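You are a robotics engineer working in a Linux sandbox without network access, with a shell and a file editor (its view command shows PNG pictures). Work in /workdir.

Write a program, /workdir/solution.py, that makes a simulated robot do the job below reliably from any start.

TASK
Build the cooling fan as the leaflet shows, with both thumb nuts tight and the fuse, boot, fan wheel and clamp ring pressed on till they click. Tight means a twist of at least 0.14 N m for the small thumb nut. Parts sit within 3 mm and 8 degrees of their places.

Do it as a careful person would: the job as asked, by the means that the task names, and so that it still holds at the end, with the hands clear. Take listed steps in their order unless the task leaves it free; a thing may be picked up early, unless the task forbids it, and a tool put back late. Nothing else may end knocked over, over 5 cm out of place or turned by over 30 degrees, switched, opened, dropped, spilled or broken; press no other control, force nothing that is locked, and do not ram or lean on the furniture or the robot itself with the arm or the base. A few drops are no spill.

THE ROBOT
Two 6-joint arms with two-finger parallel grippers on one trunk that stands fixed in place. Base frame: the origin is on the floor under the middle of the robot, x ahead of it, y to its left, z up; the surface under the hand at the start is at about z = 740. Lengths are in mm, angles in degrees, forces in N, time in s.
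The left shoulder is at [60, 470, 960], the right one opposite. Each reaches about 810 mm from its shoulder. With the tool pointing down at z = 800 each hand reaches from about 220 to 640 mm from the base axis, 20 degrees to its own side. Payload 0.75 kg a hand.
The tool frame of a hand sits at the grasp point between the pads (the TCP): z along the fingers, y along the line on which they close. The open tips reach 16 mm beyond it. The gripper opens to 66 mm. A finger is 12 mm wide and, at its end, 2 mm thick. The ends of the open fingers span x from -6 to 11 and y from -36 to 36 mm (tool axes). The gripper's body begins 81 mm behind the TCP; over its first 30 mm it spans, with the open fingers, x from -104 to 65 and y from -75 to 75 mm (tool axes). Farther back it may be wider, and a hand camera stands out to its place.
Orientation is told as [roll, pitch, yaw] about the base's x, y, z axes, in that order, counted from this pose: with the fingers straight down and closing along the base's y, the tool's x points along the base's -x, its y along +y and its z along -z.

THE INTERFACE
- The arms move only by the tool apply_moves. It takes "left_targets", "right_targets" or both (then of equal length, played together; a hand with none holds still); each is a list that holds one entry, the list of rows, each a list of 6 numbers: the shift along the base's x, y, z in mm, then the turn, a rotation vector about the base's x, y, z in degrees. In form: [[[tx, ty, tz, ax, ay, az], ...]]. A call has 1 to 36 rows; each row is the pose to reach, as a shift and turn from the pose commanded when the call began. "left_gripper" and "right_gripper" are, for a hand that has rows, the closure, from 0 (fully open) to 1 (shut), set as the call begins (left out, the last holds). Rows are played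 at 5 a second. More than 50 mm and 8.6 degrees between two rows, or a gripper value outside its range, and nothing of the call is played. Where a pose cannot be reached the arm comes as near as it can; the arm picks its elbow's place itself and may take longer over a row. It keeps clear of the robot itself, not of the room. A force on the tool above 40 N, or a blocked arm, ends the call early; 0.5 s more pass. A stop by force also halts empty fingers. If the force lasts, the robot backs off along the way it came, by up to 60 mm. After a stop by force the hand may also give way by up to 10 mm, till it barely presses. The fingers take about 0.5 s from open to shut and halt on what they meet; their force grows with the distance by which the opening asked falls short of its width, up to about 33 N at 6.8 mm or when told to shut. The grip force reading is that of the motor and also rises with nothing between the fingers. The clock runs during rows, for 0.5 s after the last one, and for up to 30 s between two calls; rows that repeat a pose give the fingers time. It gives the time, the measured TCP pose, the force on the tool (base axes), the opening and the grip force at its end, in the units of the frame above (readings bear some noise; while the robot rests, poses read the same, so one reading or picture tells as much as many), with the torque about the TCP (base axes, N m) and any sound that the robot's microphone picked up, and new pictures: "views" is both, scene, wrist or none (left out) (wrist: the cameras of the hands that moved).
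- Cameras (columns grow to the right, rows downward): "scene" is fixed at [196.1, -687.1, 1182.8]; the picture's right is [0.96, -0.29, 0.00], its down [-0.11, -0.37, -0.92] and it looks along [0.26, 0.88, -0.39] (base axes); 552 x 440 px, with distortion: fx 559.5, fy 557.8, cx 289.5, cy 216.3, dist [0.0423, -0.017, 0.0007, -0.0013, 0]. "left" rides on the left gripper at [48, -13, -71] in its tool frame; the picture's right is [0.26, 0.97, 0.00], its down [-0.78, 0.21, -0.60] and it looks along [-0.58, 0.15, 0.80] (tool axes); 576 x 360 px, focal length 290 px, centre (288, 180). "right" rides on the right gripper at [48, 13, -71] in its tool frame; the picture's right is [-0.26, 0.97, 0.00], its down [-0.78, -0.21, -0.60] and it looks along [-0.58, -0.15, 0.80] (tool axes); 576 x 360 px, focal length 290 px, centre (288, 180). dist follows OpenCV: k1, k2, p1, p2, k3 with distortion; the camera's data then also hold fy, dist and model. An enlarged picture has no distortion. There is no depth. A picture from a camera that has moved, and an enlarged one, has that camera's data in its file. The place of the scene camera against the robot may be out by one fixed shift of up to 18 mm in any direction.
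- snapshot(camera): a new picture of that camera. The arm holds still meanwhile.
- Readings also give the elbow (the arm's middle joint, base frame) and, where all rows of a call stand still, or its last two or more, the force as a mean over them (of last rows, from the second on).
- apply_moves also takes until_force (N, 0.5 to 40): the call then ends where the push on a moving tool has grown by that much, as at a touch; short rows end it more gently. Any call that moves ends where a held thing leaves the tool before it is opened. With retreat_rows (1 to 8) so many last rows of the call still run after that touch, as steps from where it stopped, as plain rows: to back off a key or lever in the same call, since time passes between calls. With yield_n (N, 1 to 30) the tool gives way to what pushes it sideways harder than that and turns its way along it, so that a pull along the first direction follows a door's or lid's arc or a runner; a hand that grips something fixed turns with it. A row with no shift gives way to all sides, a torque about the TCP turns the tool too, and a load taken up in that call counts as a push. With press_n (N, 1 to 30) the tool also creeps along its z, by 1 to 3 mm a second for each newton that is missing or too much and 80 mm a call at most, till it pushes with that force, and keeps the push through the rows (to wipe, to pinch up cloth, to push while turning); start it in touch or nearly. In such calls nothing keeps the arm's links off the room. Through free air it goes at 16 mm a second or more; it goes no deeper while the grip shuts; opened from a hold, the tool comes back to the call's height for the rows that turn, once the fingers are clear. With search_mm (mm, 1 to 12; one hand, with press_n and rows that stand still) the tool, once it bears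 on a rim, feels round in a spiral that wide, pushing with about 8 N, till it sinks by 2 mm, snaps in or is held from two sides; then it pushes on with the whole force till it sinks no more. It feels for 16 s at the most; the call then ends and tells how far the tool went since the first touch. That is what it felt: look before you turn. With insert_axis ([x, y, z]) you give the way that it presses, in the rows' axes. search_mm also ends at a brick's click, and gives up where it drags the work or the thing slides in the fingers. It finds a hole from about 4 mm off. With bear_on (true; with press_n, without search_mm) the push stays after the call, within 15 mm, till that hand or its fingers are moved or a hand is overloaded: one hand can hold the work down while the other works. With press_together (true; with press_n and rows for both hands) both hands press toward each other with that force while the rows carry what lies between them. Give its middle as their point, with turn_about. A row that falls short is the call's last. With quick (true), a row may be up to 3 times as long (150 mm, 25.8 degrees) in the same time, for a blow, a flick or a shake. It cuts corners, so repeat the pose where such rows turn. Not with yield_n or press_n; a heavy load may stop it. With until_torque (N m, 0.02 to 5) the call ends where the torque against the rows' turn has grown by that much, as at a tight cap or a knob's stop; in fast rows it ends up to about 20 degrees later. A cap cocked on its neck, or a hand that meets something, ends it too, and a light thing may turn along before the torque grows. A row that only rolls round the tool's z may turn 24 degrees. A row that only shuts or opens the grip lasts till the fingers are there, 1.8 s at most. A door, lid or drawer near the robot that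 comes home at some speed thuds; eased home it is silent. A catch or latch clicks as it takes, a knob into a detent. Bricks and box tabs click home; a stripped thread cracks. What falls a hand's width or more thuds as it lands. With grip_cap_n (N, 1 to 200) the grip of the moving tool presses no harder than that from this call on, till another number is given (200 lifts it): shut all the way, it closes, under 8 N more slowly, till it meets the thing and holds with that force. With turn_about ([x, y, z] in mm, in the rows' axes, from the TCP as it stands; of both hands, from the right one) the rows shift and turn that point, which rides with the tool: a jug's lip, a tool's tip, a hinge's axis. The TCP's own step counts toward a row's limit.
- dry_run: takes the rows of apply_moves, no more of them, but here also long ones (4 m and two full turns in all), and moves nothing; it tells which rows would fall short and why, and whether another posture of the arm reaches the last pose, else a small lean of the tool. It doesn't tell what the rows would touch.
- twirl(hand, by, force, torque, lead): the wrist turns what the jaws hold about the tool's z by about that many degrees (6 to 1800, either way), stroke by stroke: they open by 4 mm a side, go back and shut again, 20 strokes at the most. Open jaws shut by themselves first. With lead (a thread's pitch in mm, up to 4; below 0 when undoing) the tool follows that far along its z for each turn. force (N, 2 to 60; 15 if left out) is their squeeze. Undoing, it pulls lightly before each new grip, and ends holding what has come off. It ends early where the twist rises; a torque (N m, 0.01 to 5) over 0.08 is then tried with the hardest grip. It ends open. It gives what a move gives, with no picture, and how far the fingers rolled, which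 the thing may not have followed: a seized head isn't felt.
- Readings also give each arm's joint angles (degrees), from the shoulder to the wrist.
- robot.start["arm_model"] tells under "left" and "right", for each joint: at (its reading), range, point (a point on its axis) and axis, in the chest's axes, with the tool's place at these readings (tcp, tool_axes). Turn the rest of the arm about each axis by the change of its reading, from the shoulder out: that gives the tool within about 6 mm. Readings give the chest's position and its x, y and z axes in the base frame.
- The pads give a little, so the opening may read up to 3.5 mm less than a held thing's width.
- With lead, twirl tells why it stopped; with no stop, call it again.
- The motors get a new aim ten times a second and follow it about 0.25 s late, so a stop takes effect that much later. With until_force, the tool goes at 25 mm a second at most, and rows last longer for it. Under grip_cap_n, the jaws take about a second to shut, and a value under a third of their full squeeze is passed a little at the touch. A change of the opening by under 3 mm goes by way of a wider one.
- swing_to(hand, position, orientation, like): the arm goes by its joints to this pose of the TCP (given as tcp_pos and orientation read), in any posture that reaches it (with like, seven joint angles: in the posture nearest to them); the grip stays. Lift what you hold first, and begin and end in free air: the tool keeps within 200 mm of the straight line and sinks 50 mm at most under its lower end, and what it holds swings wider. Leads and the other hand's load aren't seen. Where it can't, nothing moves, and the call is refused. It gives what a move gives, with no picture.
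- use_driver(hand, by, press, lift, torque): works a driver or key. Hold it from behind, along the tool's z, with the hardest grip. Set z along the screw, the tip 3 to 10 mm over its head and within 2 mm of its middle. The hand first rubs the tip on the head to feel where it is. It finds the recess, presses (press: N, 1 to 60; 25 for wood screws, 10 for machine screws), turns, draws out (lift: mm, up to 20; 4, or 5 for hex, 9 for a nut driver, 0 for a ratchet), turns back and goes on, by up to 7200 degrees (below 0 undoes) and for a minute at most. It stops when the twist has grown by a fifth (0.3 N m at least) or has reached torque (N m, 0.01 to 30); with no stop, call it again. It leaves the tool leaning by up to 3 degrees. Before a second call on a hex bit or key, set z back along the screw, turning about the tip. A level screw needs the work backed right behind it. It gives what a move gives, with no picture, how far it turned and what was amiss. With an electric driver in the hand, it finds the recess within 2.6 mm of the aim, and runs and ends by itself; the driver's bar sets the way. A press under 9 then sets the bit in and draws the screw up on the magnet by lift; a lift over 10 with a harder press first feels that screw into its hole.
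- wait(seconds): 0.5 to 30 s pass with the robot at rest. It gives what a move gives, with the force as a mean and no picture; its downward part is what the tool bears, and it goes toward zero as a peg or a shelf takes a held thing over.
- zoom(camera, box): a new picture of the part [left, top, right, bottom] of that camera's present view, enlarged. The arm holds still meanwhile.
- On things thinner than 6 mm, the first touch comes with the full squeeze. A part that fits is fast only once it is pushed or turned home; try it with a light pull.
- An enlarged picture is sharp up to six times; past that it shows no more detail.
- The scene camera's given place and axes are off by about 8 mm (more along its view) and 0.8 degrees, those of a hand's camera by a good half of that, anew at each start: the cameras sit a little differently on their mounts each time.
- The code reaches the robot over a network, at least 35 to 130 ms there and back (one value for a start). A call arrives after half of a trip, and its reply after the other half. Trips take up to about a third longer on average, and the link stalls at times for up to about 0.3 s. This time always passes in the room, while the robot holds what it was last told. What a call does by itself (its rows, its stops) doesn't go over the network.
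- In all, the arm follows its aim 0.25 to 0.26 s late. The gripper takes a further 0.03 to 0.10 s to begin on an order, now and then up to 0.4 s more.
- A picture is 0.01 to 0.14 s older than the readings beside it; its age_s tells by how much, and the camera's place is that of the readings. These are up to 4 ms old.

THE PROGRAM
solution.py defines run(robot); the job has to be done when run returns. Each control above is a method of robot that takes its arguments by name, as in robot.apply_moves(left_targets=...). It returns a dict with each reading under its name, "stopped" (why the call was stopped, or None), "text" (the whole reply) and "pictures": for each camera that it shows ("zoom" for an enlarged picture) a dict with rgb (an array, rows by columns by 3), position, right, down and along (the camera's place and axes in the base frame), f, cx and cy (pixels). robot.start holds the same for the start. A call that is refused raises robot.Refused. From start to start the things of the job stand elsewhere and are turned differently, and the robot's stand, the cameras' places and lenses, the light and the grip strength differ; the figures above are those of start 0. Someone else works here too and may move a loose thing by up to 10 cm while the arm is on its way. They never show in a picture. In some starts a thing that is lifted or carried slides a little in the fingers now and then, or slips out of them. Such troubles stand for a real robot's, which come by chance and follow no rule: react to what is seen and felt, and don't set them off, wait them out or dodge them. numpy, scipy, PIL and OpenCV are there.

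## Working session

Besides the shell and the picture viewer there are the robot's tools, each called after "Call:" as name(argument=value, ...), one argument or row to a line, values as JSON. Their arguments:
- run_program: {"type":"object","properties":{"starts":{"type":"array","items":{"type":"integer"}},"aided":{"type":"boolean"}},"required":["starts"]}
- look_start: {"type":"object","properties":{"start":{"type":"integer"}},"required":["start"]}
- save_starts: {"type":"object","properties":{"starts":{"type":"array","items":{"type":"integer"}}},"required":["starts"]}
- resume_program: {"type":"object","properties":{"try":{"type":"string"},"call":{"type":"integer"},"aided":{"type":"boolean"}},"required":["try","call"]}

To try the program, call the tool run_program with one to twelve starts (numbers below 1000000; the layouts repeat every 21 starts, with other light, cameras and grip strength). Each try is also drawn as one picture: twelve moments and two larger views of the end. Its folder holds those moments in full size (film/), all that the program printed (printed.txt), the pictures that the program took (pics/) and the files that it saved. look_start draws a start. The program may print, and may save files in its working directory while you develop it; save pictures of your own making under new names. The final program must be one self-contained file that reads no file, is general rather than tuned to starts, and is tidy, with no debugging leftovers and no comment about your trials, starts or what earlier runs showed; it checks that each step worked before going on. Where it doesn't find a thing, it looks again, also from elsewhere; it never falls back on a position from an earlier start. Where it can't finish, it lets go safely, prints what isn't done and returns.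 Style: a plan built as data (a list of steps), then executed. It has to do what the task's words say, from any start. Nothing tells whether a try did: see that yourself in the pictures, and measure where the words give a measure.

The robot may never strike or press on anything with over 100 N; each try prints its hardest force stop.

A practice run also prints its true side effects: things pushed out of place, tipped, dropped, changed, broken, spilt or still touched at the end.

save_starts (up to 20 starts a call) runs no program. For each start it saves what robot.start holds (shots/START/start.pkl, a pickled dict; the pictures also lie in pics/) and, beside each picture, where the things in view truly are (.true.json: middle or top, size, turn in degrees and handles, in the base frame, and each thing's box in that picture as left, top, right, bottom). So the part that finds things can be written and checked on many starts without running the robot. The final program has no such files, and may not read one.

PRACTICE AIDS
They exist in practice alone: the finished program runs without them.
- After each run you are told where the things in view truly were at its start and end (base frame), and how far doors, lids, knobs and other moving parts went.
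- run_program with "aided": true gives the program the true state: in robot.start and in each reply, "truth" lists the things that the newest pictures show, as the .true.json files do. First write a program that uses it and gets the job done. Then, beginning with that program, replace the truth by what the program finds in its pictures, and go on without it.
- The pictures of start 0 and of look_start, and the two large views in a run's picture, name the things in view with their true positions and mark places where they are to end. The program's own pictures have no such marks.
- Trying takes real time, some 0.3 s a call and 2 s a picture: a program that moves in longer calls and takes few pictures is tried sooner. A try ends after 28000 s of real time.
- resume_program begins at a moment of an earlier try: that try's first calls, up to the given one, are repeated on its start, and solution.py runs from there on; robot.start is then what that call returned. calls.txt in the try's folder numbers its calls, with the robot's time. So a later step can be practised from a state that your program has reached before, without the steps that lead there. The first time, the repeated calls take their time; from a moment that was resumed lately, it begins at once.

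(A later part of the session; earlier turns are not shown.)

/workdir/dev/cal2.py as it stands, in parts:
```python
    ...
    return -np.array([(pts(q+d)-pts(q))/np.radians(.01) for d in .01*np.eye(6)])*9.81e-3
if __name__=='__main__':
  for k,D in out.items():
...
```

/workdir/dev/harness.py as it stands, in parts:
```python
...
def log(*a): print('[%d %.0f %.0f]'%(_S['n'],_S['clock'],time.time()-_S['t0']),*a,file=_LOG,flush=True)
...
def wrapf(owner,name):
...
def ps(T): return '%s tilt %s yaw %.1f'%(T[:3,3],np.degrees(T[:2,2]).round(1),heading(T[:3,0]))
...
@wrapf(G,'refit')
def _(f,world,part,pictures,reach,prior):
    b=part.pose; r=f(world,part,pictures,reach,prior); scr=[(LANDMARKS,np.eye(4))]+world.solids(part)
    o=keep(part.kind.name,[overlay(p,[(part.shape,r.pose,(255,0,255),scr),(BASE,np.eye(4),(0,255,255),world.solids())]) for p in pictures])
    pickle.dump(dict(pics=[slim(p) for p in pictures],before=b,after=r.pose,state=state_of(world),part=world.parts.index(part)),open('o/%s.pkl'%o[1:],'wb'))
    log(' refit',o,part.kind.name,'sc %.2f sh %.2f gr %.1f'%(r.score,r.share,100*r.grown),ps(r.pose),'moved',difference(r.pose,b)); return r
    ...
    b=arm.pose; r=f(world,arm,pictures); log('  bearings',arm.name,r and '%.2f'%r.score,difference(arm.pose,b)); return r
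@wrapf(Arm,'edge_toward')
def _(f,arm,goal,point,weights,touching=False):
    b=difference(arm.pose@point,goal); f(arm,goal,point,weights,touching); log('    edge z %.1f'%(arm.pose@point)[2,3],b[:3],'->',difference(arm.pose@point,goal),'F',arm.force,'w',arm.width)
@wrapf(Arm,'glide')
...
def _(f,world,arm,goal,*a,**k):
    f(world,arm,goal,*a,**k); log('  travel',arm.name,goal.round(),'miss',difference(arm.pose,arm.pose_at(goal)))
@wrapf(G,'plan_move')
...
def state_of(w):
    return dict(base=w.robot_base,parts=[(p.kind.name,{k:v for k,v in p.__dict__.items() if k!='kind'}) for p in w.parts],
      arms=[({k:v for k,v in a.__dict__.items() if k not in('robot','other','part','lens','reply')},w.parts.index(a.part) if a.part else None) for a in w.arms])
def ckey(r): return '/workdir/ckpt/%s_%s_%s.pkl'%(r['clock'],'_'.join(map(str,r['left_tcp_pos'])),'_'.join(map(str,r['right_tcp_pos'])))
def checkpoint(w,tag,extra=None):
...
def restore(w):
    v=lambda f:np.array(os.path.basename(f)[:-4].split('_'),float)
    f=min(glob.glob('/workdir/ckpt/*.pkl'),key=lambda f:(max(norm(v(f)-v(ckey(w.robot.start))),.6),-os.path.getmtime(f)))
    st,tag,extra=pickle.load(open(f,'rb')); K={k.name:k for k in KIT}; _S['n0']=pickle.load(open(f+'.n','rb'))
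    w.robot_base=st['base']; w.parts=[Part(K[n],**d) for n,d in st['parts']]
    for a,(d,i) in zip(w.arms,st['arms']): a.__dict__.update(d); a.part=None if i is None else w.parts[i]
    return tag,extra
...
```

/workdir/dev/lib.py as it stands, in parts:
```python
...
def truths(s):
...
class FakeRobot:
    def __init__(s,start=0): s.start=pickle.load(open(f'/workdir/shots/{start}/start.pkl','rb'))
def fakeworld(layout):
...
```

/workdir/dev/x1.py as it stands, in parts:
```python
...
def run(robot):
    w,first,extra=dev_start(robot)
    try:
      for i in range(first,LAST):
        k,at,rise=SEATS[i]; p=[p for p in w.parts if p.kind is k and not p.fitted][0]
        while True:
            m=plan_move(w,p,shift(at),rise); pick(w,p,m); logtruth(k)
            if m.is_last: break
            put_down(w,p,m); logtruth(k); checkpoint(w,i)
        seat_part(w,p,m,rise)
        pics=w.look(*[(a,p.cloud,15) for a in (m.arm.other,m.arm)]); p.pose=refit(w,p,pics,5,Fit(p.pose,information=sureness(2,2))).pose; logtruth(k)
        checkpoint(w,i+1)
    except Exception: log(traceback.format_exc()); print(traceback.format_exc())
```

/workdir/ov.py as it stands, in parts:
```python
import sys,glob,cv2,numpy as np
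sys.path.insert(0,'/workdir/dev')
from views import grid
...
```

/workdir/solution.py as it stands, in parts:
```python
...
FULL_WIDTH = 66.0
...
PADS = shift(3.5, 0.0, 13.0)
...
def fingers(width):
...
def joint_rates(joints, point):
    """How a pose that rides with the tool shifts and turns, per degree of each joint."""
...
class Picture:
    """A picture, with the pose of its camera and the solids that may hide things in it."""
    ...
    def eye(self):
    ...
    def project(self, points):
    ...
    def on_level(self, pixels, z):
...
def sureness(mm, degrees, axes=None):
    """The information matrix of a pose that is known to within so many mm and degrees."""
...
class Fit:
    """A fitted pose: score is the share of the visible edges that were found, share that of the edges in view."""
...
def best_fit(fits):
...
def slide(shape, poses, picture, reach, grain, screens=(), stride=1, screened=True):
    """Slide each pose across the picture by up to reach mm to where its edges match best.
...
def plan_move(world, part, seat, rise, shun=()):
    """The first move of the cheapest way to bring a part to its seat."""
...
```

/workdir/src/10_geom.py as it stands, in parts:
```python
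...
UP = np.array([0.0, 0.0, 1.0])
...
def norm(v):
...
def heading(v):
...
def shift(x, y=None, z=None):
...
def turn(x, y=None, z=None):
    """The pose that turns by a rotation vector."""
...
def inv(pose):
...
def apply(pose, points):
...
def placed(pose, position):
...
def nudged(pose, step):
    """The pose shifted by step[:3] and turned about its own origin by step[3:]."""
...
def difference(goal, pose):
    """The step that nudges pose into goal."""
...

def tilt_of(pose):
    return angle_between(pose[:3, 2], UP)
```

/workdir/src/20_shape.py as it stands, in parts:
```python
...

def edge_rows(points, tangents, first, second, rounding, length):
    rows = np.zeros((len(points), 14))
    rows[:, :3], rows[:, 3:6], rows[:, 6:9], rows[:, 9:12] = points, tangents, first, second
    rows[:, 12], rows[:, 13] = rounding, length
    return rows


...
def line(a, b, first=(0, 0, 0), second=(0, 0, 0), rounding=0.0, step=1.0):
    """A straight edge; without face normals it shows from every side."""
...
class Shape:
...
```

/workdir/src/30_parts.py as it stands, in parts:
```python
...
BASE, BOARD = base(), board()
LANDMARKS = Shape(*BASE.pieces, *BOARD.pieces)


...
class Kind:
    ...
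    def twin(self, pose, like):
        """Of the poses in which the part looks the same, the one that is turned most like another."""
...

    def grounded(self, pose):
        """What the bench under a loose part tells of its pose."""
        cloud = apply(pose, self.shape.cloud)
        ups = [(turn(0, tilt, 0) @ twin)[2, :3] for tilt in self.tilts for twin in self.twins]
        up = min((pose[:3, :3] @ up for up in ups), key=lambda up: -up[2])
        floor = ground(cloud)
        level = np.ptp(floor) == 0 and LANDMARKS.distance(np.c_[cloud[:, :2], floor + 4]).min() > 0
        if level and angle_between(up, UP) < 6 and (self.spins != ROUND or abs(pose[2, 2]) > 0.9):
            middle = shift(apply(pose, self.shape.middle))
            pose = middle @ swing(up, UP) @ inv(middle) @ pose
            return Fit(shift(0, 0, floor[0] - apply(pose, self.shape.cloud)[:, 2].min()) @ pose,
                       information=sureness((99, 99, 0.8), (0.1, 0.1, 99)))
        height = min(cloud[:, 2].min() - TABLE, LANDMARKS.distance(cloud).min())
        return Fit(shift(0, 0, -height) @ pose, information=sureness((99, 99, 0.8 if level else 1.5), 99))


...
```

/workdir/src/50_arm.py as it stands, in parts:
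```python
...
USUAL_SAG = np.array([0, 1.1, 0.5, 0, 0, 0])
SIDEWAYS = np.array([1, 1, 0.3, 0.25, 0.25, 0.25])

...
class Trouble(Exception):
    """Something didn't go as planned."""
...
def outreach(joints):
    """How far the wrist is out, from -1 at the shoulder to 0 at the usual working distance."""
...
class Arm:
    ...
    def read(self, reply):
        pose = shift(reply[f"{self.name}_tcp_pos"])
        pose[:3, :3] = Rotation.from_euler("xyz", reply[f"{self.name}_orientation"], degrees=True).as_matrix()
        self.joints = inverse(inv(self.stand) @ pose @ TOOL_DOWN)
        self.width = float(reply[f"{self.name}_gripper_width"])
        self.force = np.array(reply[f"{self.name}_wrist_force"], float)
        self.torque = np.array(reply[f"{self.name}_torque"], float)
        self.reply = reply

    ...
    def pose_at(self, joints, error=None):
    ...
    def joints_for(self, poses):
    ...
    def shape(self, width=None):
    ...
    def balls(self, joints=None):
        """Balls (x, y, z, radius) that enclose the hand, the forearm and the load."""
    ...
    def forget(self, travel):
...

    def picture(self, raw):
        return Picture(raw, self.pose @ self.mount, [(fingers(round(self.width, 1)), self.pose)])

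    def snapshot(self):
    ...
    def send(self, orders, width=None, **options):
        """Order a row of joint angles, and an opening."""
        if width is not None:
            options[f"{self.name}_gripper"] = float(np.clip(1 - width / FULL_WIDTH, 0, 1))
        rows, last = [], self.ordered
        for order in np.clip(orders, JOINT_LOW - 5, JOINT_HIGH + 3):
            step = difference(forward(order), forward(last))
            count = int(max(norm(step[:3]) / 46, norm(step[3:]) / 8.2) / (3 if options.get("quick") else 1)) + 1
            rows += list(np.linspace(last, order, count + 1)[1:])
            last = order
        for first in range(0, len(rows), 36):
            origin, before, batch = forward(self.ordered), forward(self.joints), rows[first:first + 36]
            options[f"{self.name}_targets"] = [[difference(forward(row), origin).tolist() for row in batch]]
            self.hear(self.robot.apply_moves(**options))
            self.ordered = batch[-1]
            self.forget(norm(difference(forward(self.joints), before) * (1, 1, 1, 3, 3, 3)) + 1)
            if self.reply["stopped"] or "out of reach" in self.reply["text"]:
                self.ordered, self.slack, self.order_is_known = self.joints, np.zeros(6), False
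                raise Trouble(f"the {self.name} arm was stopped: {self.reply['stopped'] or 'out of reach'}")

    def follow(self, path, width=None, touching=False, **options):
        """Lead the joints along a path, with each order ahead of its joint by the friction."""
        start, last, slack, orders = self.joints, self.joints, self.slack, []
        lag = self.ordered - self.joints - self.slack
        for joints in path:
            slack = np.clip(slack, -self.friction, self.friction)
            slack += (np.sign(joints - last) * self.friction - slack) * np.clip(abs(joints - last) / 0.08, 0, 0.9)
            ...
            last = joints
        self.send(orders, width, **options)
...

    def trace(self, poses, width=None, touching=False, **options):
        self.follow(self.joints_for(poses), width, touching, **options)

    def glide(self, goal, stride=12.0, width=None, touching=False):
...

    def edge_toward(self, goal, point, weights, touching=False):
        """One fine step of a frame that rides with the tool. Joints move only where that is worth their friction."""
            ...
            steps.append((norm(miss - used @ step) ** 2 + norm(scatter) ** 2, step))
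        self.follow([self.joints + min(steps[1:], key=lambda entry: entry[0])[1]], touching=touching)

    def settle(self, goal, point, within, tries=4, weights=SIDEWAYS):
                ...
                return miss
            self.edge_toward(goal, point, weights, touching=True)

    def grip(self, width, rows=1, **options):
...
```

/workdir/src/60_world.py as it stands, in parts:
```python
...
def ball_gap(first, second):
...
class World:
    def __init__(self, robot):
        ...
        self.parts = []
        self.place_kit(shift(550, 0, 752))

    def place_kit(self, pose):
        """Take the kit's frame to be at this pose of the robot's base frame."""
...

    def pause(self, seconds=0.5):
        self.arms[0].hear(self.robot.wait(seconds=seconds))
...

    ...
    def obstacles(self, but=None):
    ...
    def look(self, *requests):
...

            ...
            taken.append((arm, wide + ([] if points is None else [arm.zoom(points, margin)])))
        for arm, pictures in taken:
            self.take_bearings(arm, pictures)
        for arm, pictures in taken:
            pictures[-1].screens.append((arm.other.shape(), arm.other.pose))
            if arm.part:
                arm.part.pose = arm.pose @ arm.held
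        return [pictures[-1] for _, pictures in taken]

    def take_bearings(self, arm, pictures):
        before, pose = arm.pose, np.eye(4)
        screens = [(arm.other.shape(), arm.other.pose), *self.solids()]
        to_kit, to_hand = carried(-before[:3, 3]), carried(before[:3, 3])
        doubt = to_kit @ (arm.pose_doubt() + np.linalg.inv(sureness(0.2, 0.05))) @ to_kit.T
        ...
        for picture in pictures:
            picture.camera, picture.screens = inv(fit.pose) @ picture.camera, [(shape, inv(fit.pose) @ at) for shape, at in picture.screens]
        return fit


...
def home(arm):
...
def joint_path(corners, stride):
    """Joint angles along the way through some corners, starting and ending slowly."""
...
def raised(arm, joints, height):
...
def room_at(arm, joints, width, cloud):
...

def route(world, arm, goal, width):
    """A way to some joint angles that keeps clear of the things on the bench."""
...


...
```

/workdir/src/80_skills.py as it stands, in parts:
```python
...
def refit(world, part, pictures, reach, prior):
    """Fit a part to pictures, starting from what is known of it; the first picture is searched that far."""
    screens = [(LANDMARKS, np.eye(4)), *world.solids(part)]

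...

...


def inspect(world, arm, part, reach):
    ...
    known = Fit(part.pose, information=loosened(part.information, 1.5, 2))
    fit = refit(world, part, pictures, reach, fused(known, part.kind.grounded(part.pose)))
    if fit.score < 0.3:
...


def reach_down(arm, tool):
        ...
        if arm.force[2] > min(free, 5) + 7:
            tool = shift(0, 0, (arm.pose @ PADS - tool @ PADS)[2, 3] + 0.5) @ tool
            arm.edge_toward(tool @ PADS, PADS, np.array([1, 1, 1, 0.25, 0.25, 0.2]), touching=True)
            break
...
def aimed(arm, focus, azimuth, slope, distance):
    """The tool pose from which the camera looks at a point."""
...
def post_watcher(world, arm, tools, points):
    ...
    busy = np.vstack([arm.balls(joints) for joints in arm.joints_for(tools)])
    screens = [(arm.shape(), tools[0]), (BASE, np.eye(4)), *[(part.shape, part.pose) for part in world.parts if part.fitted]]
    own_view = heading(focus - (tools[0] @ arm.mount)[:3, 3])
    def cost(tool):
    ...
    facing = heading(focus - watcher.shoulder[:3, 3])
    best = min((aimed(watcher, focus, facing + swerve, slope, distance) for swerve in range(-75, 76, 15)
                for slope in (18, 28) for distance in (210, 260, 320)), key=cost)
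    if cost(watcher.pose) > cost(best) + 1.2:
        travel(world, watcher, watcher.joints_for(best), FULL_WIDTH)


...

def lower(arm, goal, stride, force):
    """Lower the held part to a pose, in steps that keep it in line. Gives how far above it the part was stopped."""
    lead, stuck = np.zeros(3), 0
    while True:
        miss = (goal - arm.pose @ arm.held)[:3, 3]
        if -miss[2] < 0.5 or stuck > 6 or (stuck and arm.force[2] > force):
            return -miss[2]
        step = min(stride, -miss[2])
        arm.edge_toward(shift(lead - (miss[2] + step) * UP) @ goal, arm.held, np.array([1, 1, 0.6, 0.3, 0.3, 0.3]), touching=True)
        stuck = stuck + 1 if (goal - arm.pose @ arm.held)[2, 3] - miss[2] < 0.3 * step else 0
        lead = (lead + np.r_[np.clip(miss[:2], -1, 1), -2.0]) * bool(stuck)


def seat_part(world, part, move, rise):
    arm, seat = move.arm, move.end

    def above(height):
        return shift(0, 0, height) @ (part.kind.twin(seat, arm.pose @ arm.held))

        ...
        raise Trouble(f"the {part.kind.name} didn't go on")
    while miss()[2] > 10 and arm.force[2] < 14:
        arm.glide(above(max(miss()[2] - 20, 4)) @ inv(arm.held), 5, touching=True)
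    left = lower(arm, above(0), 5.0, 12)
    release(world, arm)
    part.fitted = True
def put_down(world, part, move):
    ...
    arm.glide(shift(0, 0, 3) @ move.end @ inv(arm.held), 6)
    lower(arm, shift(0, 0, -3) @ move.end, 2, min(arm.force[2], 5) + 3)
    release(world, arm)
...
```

```bash
cd /workdir
python - <<'EOF'
p='src/20_shape.py'; s=open(p).read()
s=s.replace('''

def edge_rows(''','''
    def slid(self, pose):
        """The piece after a shift and a turn that keep it upright."""
        turning, edges = pose[:3, :3].T, self.edges
        return replace(self, edges=np.c_[apply(pose, edges[:, :3]), edges[:, 3:12] @ np.kron(np.eye(3), turning), edges[:, 12:]],
                       skin=np.c_[apply(pose, self.skin[:, :3]), self.skin[:, 3:] @ turning],
                       tube=self.tube and (*apply(pose, (*self.tube[:2], 0))[:2], *self.tube[2:]),
                       planes=None if self.planes is None else self.planes @ inv(pose))


def edge_rows(''',1)
open(p,'w').write(s)
p='src/30_parts.py'; s=open(p).read()
s=s.replace("LANDMARKS = Shape(*BASE.pieces, *BOARD.pieces)\n","").replace("def grounded(self, pose):","def grounded(self, pose, bench):").replace("LANDMARKS.","bench.")
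open(p,'w').write(s)
p='src/10_geom.py'; s=open(p).read()
s=s.replace('''def tilt_of(pose):''','''def upright(pose, z):
    return shift(*pose[:2, 3], z) @ turn(0, 0, heading(pose[:3, 0]))


def tilt_of(pose):''')
open(p,'w').write(s)
p='src/60_world.py'; s=open(p).read()
s=s.replace("LANDMARKS","self.bench")
s=s.replace('''        self.place_kit(shift(550, 0, 752))
''','''        self.base = np.eye(4)
        self.place_kit(shift(550, 0, 752))
        self.place_base(self.base)
''').replace('''    def pause(self''','''    def place_base(self, pose):
        """Note where the fan's base, which is loose, stands on the board."""
        for part in self.parts:
            if part.fitted:
                part.pose = pose @ inv(self.base) @ part.pose
        self.base, self.bench = pose, Shape(*BOARD.pieces, *[piece.slid(pose) for piece in BASE.pieces])

    def track_base(self, picture):
        """See in a wide picture whether the base has slid on the board."""
        level, solids = sureness((5, 5, 0.01), (0.002, 0.002, 3)), self.solids()
        slid = [pose for _, pose in slide(BASE, [self.base], picture, 20, 2, solids)]
        starts = [self.base, *[placed(self.base, picture.on_level(picture.project(pose[:3, 3]), 0)) for pose in slid]]
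        base = best_fit(refine(BASE, pose, [picture], level, 3, solids) for pose in starts)
        board = refine(BOARD, np.eye(4), [picture], level, 3, [*solids, (BASE, base.pose)])
        pose = upright(inv(board.pose) @ base.pose, 0)
        doubt = np.sqrt(np.diag(np.linalg.inv(base.information) + np.linalg.inv(board.information)))
        if min(base.score, board.score) > 0.4 and (abs(difference(pose, self.base)) > 0.7 + 5 * doubt).any():
            self.place_base(pose)
            return True
        return False

    def pause(self''',1)
s=s.replace('''        for arm, pictures in taken:
            self.take_bearings(arm, pictures)
''','''        for arm, pictures in taken:
            self.take_bearings(arm, pictures)
            if arm.other.part and len(pictures) > 1 and self.track_base(pictures[0]):
                arm.forget(300)
                self.take_bearings(arm, pictures)
''')
s=s.replace('''            pictures[-1].screens.append((arm.other.shape(), arm.other.pose))
''','')
s=s.replace('''        screens = [(arm.other.shape(), arm.other.pose), *self.solids()]
''','''        screens = self.solids()
''')
s=s.replace('''            picture.camera, picture.screens = inv(fit.pose) @ picture.camera, [(shape, inv(fit.pose) @ at) for shape, at in picture.screens]
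''','''            picture.camera = inv(fit.pose) @ before @ arm.mount
''')
s=s.replace('''        for arm, pictures in taken:
            if arm.part:''','''        for arm, pictures in taken:
            pictures[-1].screens = arm.screens(pictures[-1].camera)
            if arm.part:''')
s=s.replace('''        screens = self.solids()
''','''        screens = self.solids()
        for picture in pictures:
            picture.camera, picture.screens = before @ arm.mount, arm.screens(before @ arm.mount)
''')
s=s.replace('''            picture.camera = inv(fit.pose) @ before @ arm.mount
''','''            picture.camera = inv(fit.pose) @ picture.camera
            picture.screens = arm.screens(picture.camera)
''')
a=s.index('def route(')
s=s[:a]+'''def clashes(arm, path):
    others = arm.other.balls()
    least = min(12, ball_gap(arm.balls(), others) - 2)
    return any(ball_gap(arm.balls(joints), others) < least for joints in path)


def route(world, arm, goal, width):
    """The corners of a way to some joint angles that is clear of the bench, and whether the other arm is in it."""
    cloud, start, ways = world.obstacles()[::3], arm.joints, []
    ends = [(arm.pose_at(joints)[:3, 3], room_at(arm, joints, width, cloud)) for joints in (start, goal)]
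    for height, back in ((-99, 0), (90, 0), (135, 0), (175, 0), (135, 0.4), (220, 0), (200, 0.6), (260, 1.0)):
        up, down = raised(arm, start, height), raised(arm, goal, height)
        between = [joints + back * (home(arm) - joints) * (0, 1, 1, 0, 0.5, 0) for joints in np.linspace(up, down, 6)[[1, 4]]]
        corners, short = [start, up, *between, down, goal], 0
        path = joint_path(corners, 26)
        for joints in path:
            wanted = min(18, *[room - 2 + 0.3 * norm(arm.pose_at(joints)[:2, 3] - end[:2]) for end, room in ends])
            short = max(short, wanted - room_at(arm, joints, width, cloud))
            if short > 10:
                break
        else:
            clash = clashes(arm, path)
            ways.append((short + 0.5 * clash, corners, clash))
            if ways[-1][0] == 0:
                break
    if not ways:
        raise Trouble(f"the {arm.name} arm has no free way")
    return min(ways, key=lambda way: way[0])[1:]


def travel(world, arm, goal, width=None, insist=True):
    """Go to some joint angles. If the other arm is in the way it is sent home, or else nothing moves."""
    corners, clash = route(world, arm, goal, max(arm.width, width or 0))
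    if clash:
        if not insist:
            return False
        if not travel(world, arm.other, home(arm.other), insist=False):
            raise Trouble("the arms are in each other's way")
    arm.follow(joint_path(corners, 45 if arm.part else 105), width, quick=not arm.part)
    return True

'''
open(p,'w').write(s)

p='src/50_arm.py'; s=open(p).read()
s=s.replace('''    def picture(self, raw):
        return Picture(raw, self.pose @ self.mount, [(fingers(round(self.width, 1)), self.pose)])
''','''    def screens(self, camera):
        return [(fingers(round(self.width, 1)), camera @ inv(self.mount)), (self.other.shape(), self.other.pose)]

    def picture(self, raw):
        return Picture(raw, self.pose @ self.mount, self.screens(self.pose @ self.mount))
''')
s=s.replace("SIDEWAYS =","STIFFNESS = np.array([1.15, 3.1, 4.0, 1.2, 1.6, 0.13])\nSIDEWAYS =")
a=s.index('    def follow('); b=s.index('    def trace(')
s=s[:a]+'''    def strain(self, point, force, torque=(0, 0, 0)):
        """By how much the orders must lead for a frame on the tool to push and twist like this."""
        rates = np.kron(np.eye(2), self.shoulder[:3, :3]) @ joint_rates(self.joints, point)
        return np.r_[np.degrees(force) / 1000, torque] @ rates / STIFFNESS

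    def follow(self, path, width=None, touching=False, strain=0.0, **options):
        """Lead the joints along a path, with each order ahead of its joint by the friction."""
        start, last, slack, orders = self.joints, self.joints, self.slack, []
        lag = self.ordered - self.joints - self.slack
        for joints in np.array(path) + strain:
            slack = np.clip(slack, -self.friction, self.friction)
            slack += (np.sign(joints - last) * self.friction - slack) * np.clip(abs(joints - last) / 0.08, 0, 0.9)
            orders.append(joints + lag + slack - USUAL_SAG * (outreach(joints) - outreach(start)))
            last = joints
        self.send(orders, width, **options)
        self.slack = slack + last - self.joints
        if not touching:
            self.slack = np.where(abs(self.joints - start) > 0.3, slack, np.clip(self.slack, -self.friction, self.friction))

'''+s[b:]
s=s.replace("def edge_toward(self, goal, point, weights, touching=False):","def edge_toward(self, goal, point, weights, touching=False, push=0.0):")
s=s.replace("[1]], touching=touching)","[1]], None, touching, self.strain(point, -push * UP))")
s=s.replace("self.edge_toward(goal, point, weights, touching=True)\n","self.edge_toward(goal, point, weights)\n")
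open(p,'w').write(s)

p='src/80_skills.py'; s=open(p).read()
s=s.replace("(LANDMARKS, np.eye(4))","(world.bench, np.eye(4))").replace("(BASE, np.eye(4))","(BASE, world.base)").replace("grounded(part.pose)","grounded(part.pose, world.bench)")
s=s.replace("[2, 3] + 0.5) @ tool\n            arm.edge_toward(tool @ PADS, PADS, np.array([1, 1, 1, 0.25, 0.25, 0.2]), touching=True)","[2, 3] + 0.5) @ tool\n            arm.edge_toward(tool @ PADS, PADS, np.array([1, 1, 1, 0.25, 0.25, 0.2]))")
s=s.replace('''    best = min((aimed(watcher, focus, facing + swerve, slope, distance) for swerve in range(-75, 76, 15)
                for slope in (18, 28) for distance in (210, 260, 320)), key=cost)
    if cost(watcher.pose) > cost(best) + 1.2:
        travel(world, watcher, watcher.joints_for(best), FULL_WIDTH)
''','''    posts = [aimed(watcher, focus, facing + swerve, slope, distance) for swerve in range(-75, 76, 15)
             for slope in (18, 28) for distance in (210, 260, 320)]
    costs, present = [cost(post) for post in posts], cost(watcher.pose)
    for index in np.argsort(costs)[:4]:
        if costs[index] + 1.2 >= present or travel(world, watcher, watcher.joints_for(posts[index]), FULL_WIDTH, insist=False):
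            break
''')
a=s.index('def lower('); b=s.index('def seat_part(')
s=s[:a]+'''def lower(arm, goal, stride, force):
    """Lower the held part to a pose, in steps that keep it in line. Gives how far above it the part was stopped."""
    push = 0.0
    while True:
        miss = (goal - arm.pose @ arm.held)[:3, 3]
        if -miss[2] < 0.5 or push > force:
            return -miss[2]
        step = min(stride, -miss[2])
        aim = shift(*np.clip(miss[:2], -0.7, 0.7) * (push > 0), -miss[2] - step) @ goal
        arm.edge_toward(aim, arm.held, np.array([1, 1, 0.6, 0.3, 0.3, 0.3]), True, push)
        sunk = (goal - arm.pose @ arm.held)[2, 3] - miss[2]
        push = 1.3 * push + 1.5 if sunk < 0.3 * step else max(0.6 * push - 1.5, 0)


'''+s[b:]
s=s.replace('''    while miss()[2] > 10 and arm.force[2] < 14:
        arm.glide(above(max(miss()[2] - 20, 4)) @ inv(arm.held), 5, touching=True)
    left = lower(arm, above(0), 5.0, 12)
''','''    left = lower(arm, above(1), 9.0, 8)
''').replace("2, min(arm.force[2], 5) + 3)","2, 2)")
s=s.replace("    arm, seat = move.arm, move.end\n","    arm, seat, on_base = move.arm, move.end, inv(world.base) @ move.end\n").replace("(part.kind.twin(seat, arm.pose @ arm.held))","part.kind.twin(world.base @ on_base, arm.pose @ arm.held)")
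open(p,'w').write(s)
p='dev/harness.py'; s=open(p).read()
s=s.replace("(LANDMARKS,","(world.bench,").replace("(BASE,np.eye(4),","(BASE,world.base,").replace("def _(f,arm,goal,point,weights,touching=False):","def _(f,arm,goal,point,weights,touching=False,push=0):").replace("f(arm,goal,point,weights,touching); log('    edge z %.1f'%(arm.pose@point)[2,3],b[:3],'->',difference(arm.pose@point,goal),'F',arm.force,'w',arm.width)","f(arm,goal,point,weights,touching,push); P=arm.pose@point; log('    edge',P[:3,3].round(1),difference(P,goal)[3:].round(1),'p%.0f F'%push,arm.force.round().astype(int),arm.width)")
s=s.replace("    f(world,arm,goal,*a,**k); log('  travel',arm.name,goal.round(),'miss',difference(arm.pose,arm.pose_at(goal)))","    r=f(world,arm,goal,*a,**k); log('  travel',arm.name,goal.round(),r); return r")
s=s.replace("return dict(base=w.robot_base,","return dict(base=w.robot_base,fan=w.base,").replace("    w.robot_base=st['base']; w.parts","    w.place_base(st.get('fan',np.eye(4))); w.robot_base=st['base']; w.parts")
s=s.replace("@wrapf(Arm,'edge_toward')","""@wrapf(World,'track_base')
def _(f,world,pic):
    r=f(world,pic)
    if r: log('  BASE MOVED',ps(world.base))
    return r
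@wrapf(Arm,'edge_toward')""")
open(p,'w').write(s)
p='dev/x1.py'; s=open(p).read(); s=s.replace("plan_move(w,p,shift(at)","plan_move(w,p,w.base@shift(at)").replace("; print(traceback.format_exc())","; print(traceback.format_exc()[-200:])"); open(p,'w').write(s)
EOF
cat > dev/fake.py <<'EOF'
"""kinematic stand-in for the robot, to smoke-test solution.py offline"""
import sys,pickle,os,numpy as np,runpy
os.makedirs('/tmp/fake',exist_ok=True); os.chdir('/tmp/fake')
sys.path.insert(0,'/workdir/dev'); import lib as L
class Fake:
    Refused=RuntimeError
    def __init__(s,start):
        s.start=pickle.load(open(f'/workdir/shots/{start}/start.pkl','rb')); s.start['truth']=L.truths(start); s.t=0; s.w=dict(left=65.9,right=65.9); s.T={}
        for h in s.w:
            T=L.shift(s.start[h+'_tcp_pos']); T[:3,:3]=L.Rotation.from_euler('xyz',s.start[h+'_orientation'],degrees=True).as_matrix(); s.T[h]=T
    def reply(s):
        r={k:v for k,v in s.start.items() if k!='pictures'}; r['clock']=round(s.t,1); r['text']=''
        r['text']='clock'
        for h in s.w: r[h+'_tcp_pos']=s.T[h][:3,3].round(1).tolist(); r[h+'_orientation']=L.Rotation.from_matrix(s.T[h][:3,:3]).as_euler('xyz',degrees=True); r[h+'_gripper_width']=s.w[h]
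        return r
    def wait(s,seconds): s.t+=seconds; return s.reply()
    def swing_to(s,hand,position,orientation,like):
        T=L.shift(position); T[:3,:3]=L.Rotation.from_euler('xyz',orientation,degrees=True).as_matrix(); s.T[hand]=T; s.t+=2; return s.reply()
    def apply_moves(s,**k):
        for h in s.w:
            if h+'_targets' in k:
                rows=k[h+'_targets'][0]; s.T[h]=L.nudged(s.T[h],np.array(rows[-1])); s.t+=.6+.2*len(rows)
                if h+'_gripper' in k: s.w[h]=max(66*(1-k[h+'_gripper']),s.grasp())
        return s.reply()
    def grasp(s): return 14.5
    def snapshot(s,camera): return dict(pictures={camera:s.start['pictures'][camera]},text='')
    def zoom(s,camera,box):
        p=dict(s.start['pictures'][camera]); z=576/(box[2]-box[0]); p.update(f=p['f']*z,cx=(288-box[0])*z,cy=(180-box[1])*z); return dict(pictures=dict(zoom=p),text='')
if __name__=='__main__':
    import types; m=types.ModuleType('sol2'); sys.modules['sol2']=m; exec(compile(open('/workdir/solution.py').read(),'/workdir/solution.py','exec'),m.__dict__)
    f=m.refine
    def refine(shape,pose,pictures,prior,slop=2,screens=(),anchor=None,**k):
        f(shape,pose,pictures,prior,slop,screens,anchor,**k); return m.Fit(pose if anchor is None else anchor,.8,1,prior+m.sureness(.3,.3))
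    m.refine=refine; m.USUAL_FRICTION*=.02; m.USUAL_SAG*=0; m.ckey=lambda r:'/tmp/fake/ck.pkl'
    R=Fake(int(sys.argv[1])); pk=m.pick
    def pick(w,p,mv): R.grasp=lambda:mv.hold.pinch.width-1.5; return pk(w,p,mv)
    m.pick=pick; m.run(R)
EOF
./build.sh dev/truth.py dev/harness.py dev/x1.py; time python dev/fake.py 0; grep -E 'PLAN|CHECK|travel' /tmp/fake/log.txt | cut -c1-150 | tail -22; tail -5 /tmp/fake/log.txt
```

```text
1699 solution.py
[174 144 12] CHECKPOINT 3 call 174
[174 144 12] PLAN stator [ 58. 308.  13.] left (25.5, 0, 22.3) az -33 lean 0 -> [-12.   0.  40.] az 0 lean 15 [-41.  48.  60.  11.  61. -46.]
[175 146 12]   travel left [-6. 43. 69. -0. 68. 23.] True
[189 158 13]   travel left [-41.  44.  55.  10.  70. -44.] True
[190 161 13]   travel right [ 34.  42.  64.  37.  60. -70.] True
[220 178 15] CHECKPOINT 4 call 220
[220 178 15] PLAN rotor [107.  92.  41.] left (0, 0, 70) az -30 lean 15 -> [-12.   0.  30.] az -45 lean 15 [-39.  39.  71.  -2.  56.   7.]
[221 180 15]   travel left [-25.  49.  49.  -1.  67.   5.] True
[235 191 16]   travel left [-39.  36.  67.  -2.  62.   7.] True
[236 192 16]   travel right [ 43.  39.  72.  32.  42. -51.] True
[264 207 18] CHECKPOINT 5 call 264
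[264 207 21] PLAN collar [-25. 324.  -8.] left (0, 0, 5.7) az 0 lean 5 -> [-12.   0.  56.] az -30 lean 5 [-40.  49.  57.   1.  69. -10.]
[265 209 21]   travel left [ -5.  27. 105.   1.  43.  -5.] True
[279 220 22]   travel right [  8. -25. 118.   0.  70.   0.] True
[280 225 22]   travel left [-40.  45.  50.   1.  79. -10.] True
[281 228 22]   travel right [ 35.  38.  67.  36.  61. -70.] True
[312 246 23] CHECKPOINT 6 call 312
[312 246 23] PLAN gold bracket [-106.  -13.   10.] left (0, 0, 16) az -105 lean 10 -> [-12.   0.  56.] az -90 lean 10 [-37.  47.  59.  -9.  68.  56.]
[313 248 23]   travel left [-43.  37.  82. -11.  57.  67.] True
[327 259 24]   travel left [-37.  44.  54.  -8.  77.  55.] True
[328 262 25]   travel right [ 63.  39.  68. -25.  43.  47.] True
[358 279 26] CHECKPOINT 7 call 358
[357 278 26]   bearings right 0.80 [0. 0. 0. 0. 0. 0.]
[357 278 26]   bearings left 0.80 [0. 0. 0. 0. 0. 0.]
[357 278 26]  refit o042 gold bracket sc 0.80 sh 1.00 gr 0.0 [-12.  -0.  57.] tilt [-0.2  0.1] yaw -179.9 moved [0. 0. 0. 0. 0. 0.]
[357 278 26]   TRUTH gold bearing bracket [-106.  -13.   10.] 75.0 0 [ 0. 21.]
[358 279 26] CHECKPOINT 7 call 358
real	0m27.760s
user	0m27.289s
sys	0m0.349s
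```

```bash
cd /workdir; ls; wc -l src/*.py dev/*.py
```

```text
__pycache__
build.sh
ckpt
dev
mont.py
ov.py
pics
runs
shots
show_true.py
solution.py
src
start0
    97 src/10_geom.py
   166 src/20_shape.py
   173 src/30_parts.py
    87 src/35_hand.py
   231 src/40_vision.py
   270 src/50_arm.py
   208 src/60_world.py
   177 src/65_plan.py
   163 src/80_skills.py
    38 dev/base.py
    35 dev/cal1.py
    21 dev/cal2.py
    37 dev/fake.py
    26 dev/geo1.py
    22 dev/geo2.py
    31 dev/geo3.py
    19 dev/geo4.py
    24 dev/geo5.py
    24 dev/geo6.py
    37 dev/geo7.py
    99 dev/harness.py
    30 dev/kin.py
    68 dev/lib.py
    12 dev/truth.py
    13 dev/views.py
    16 dev/x1.py
    19 dev/x2.py
  2143 total
```

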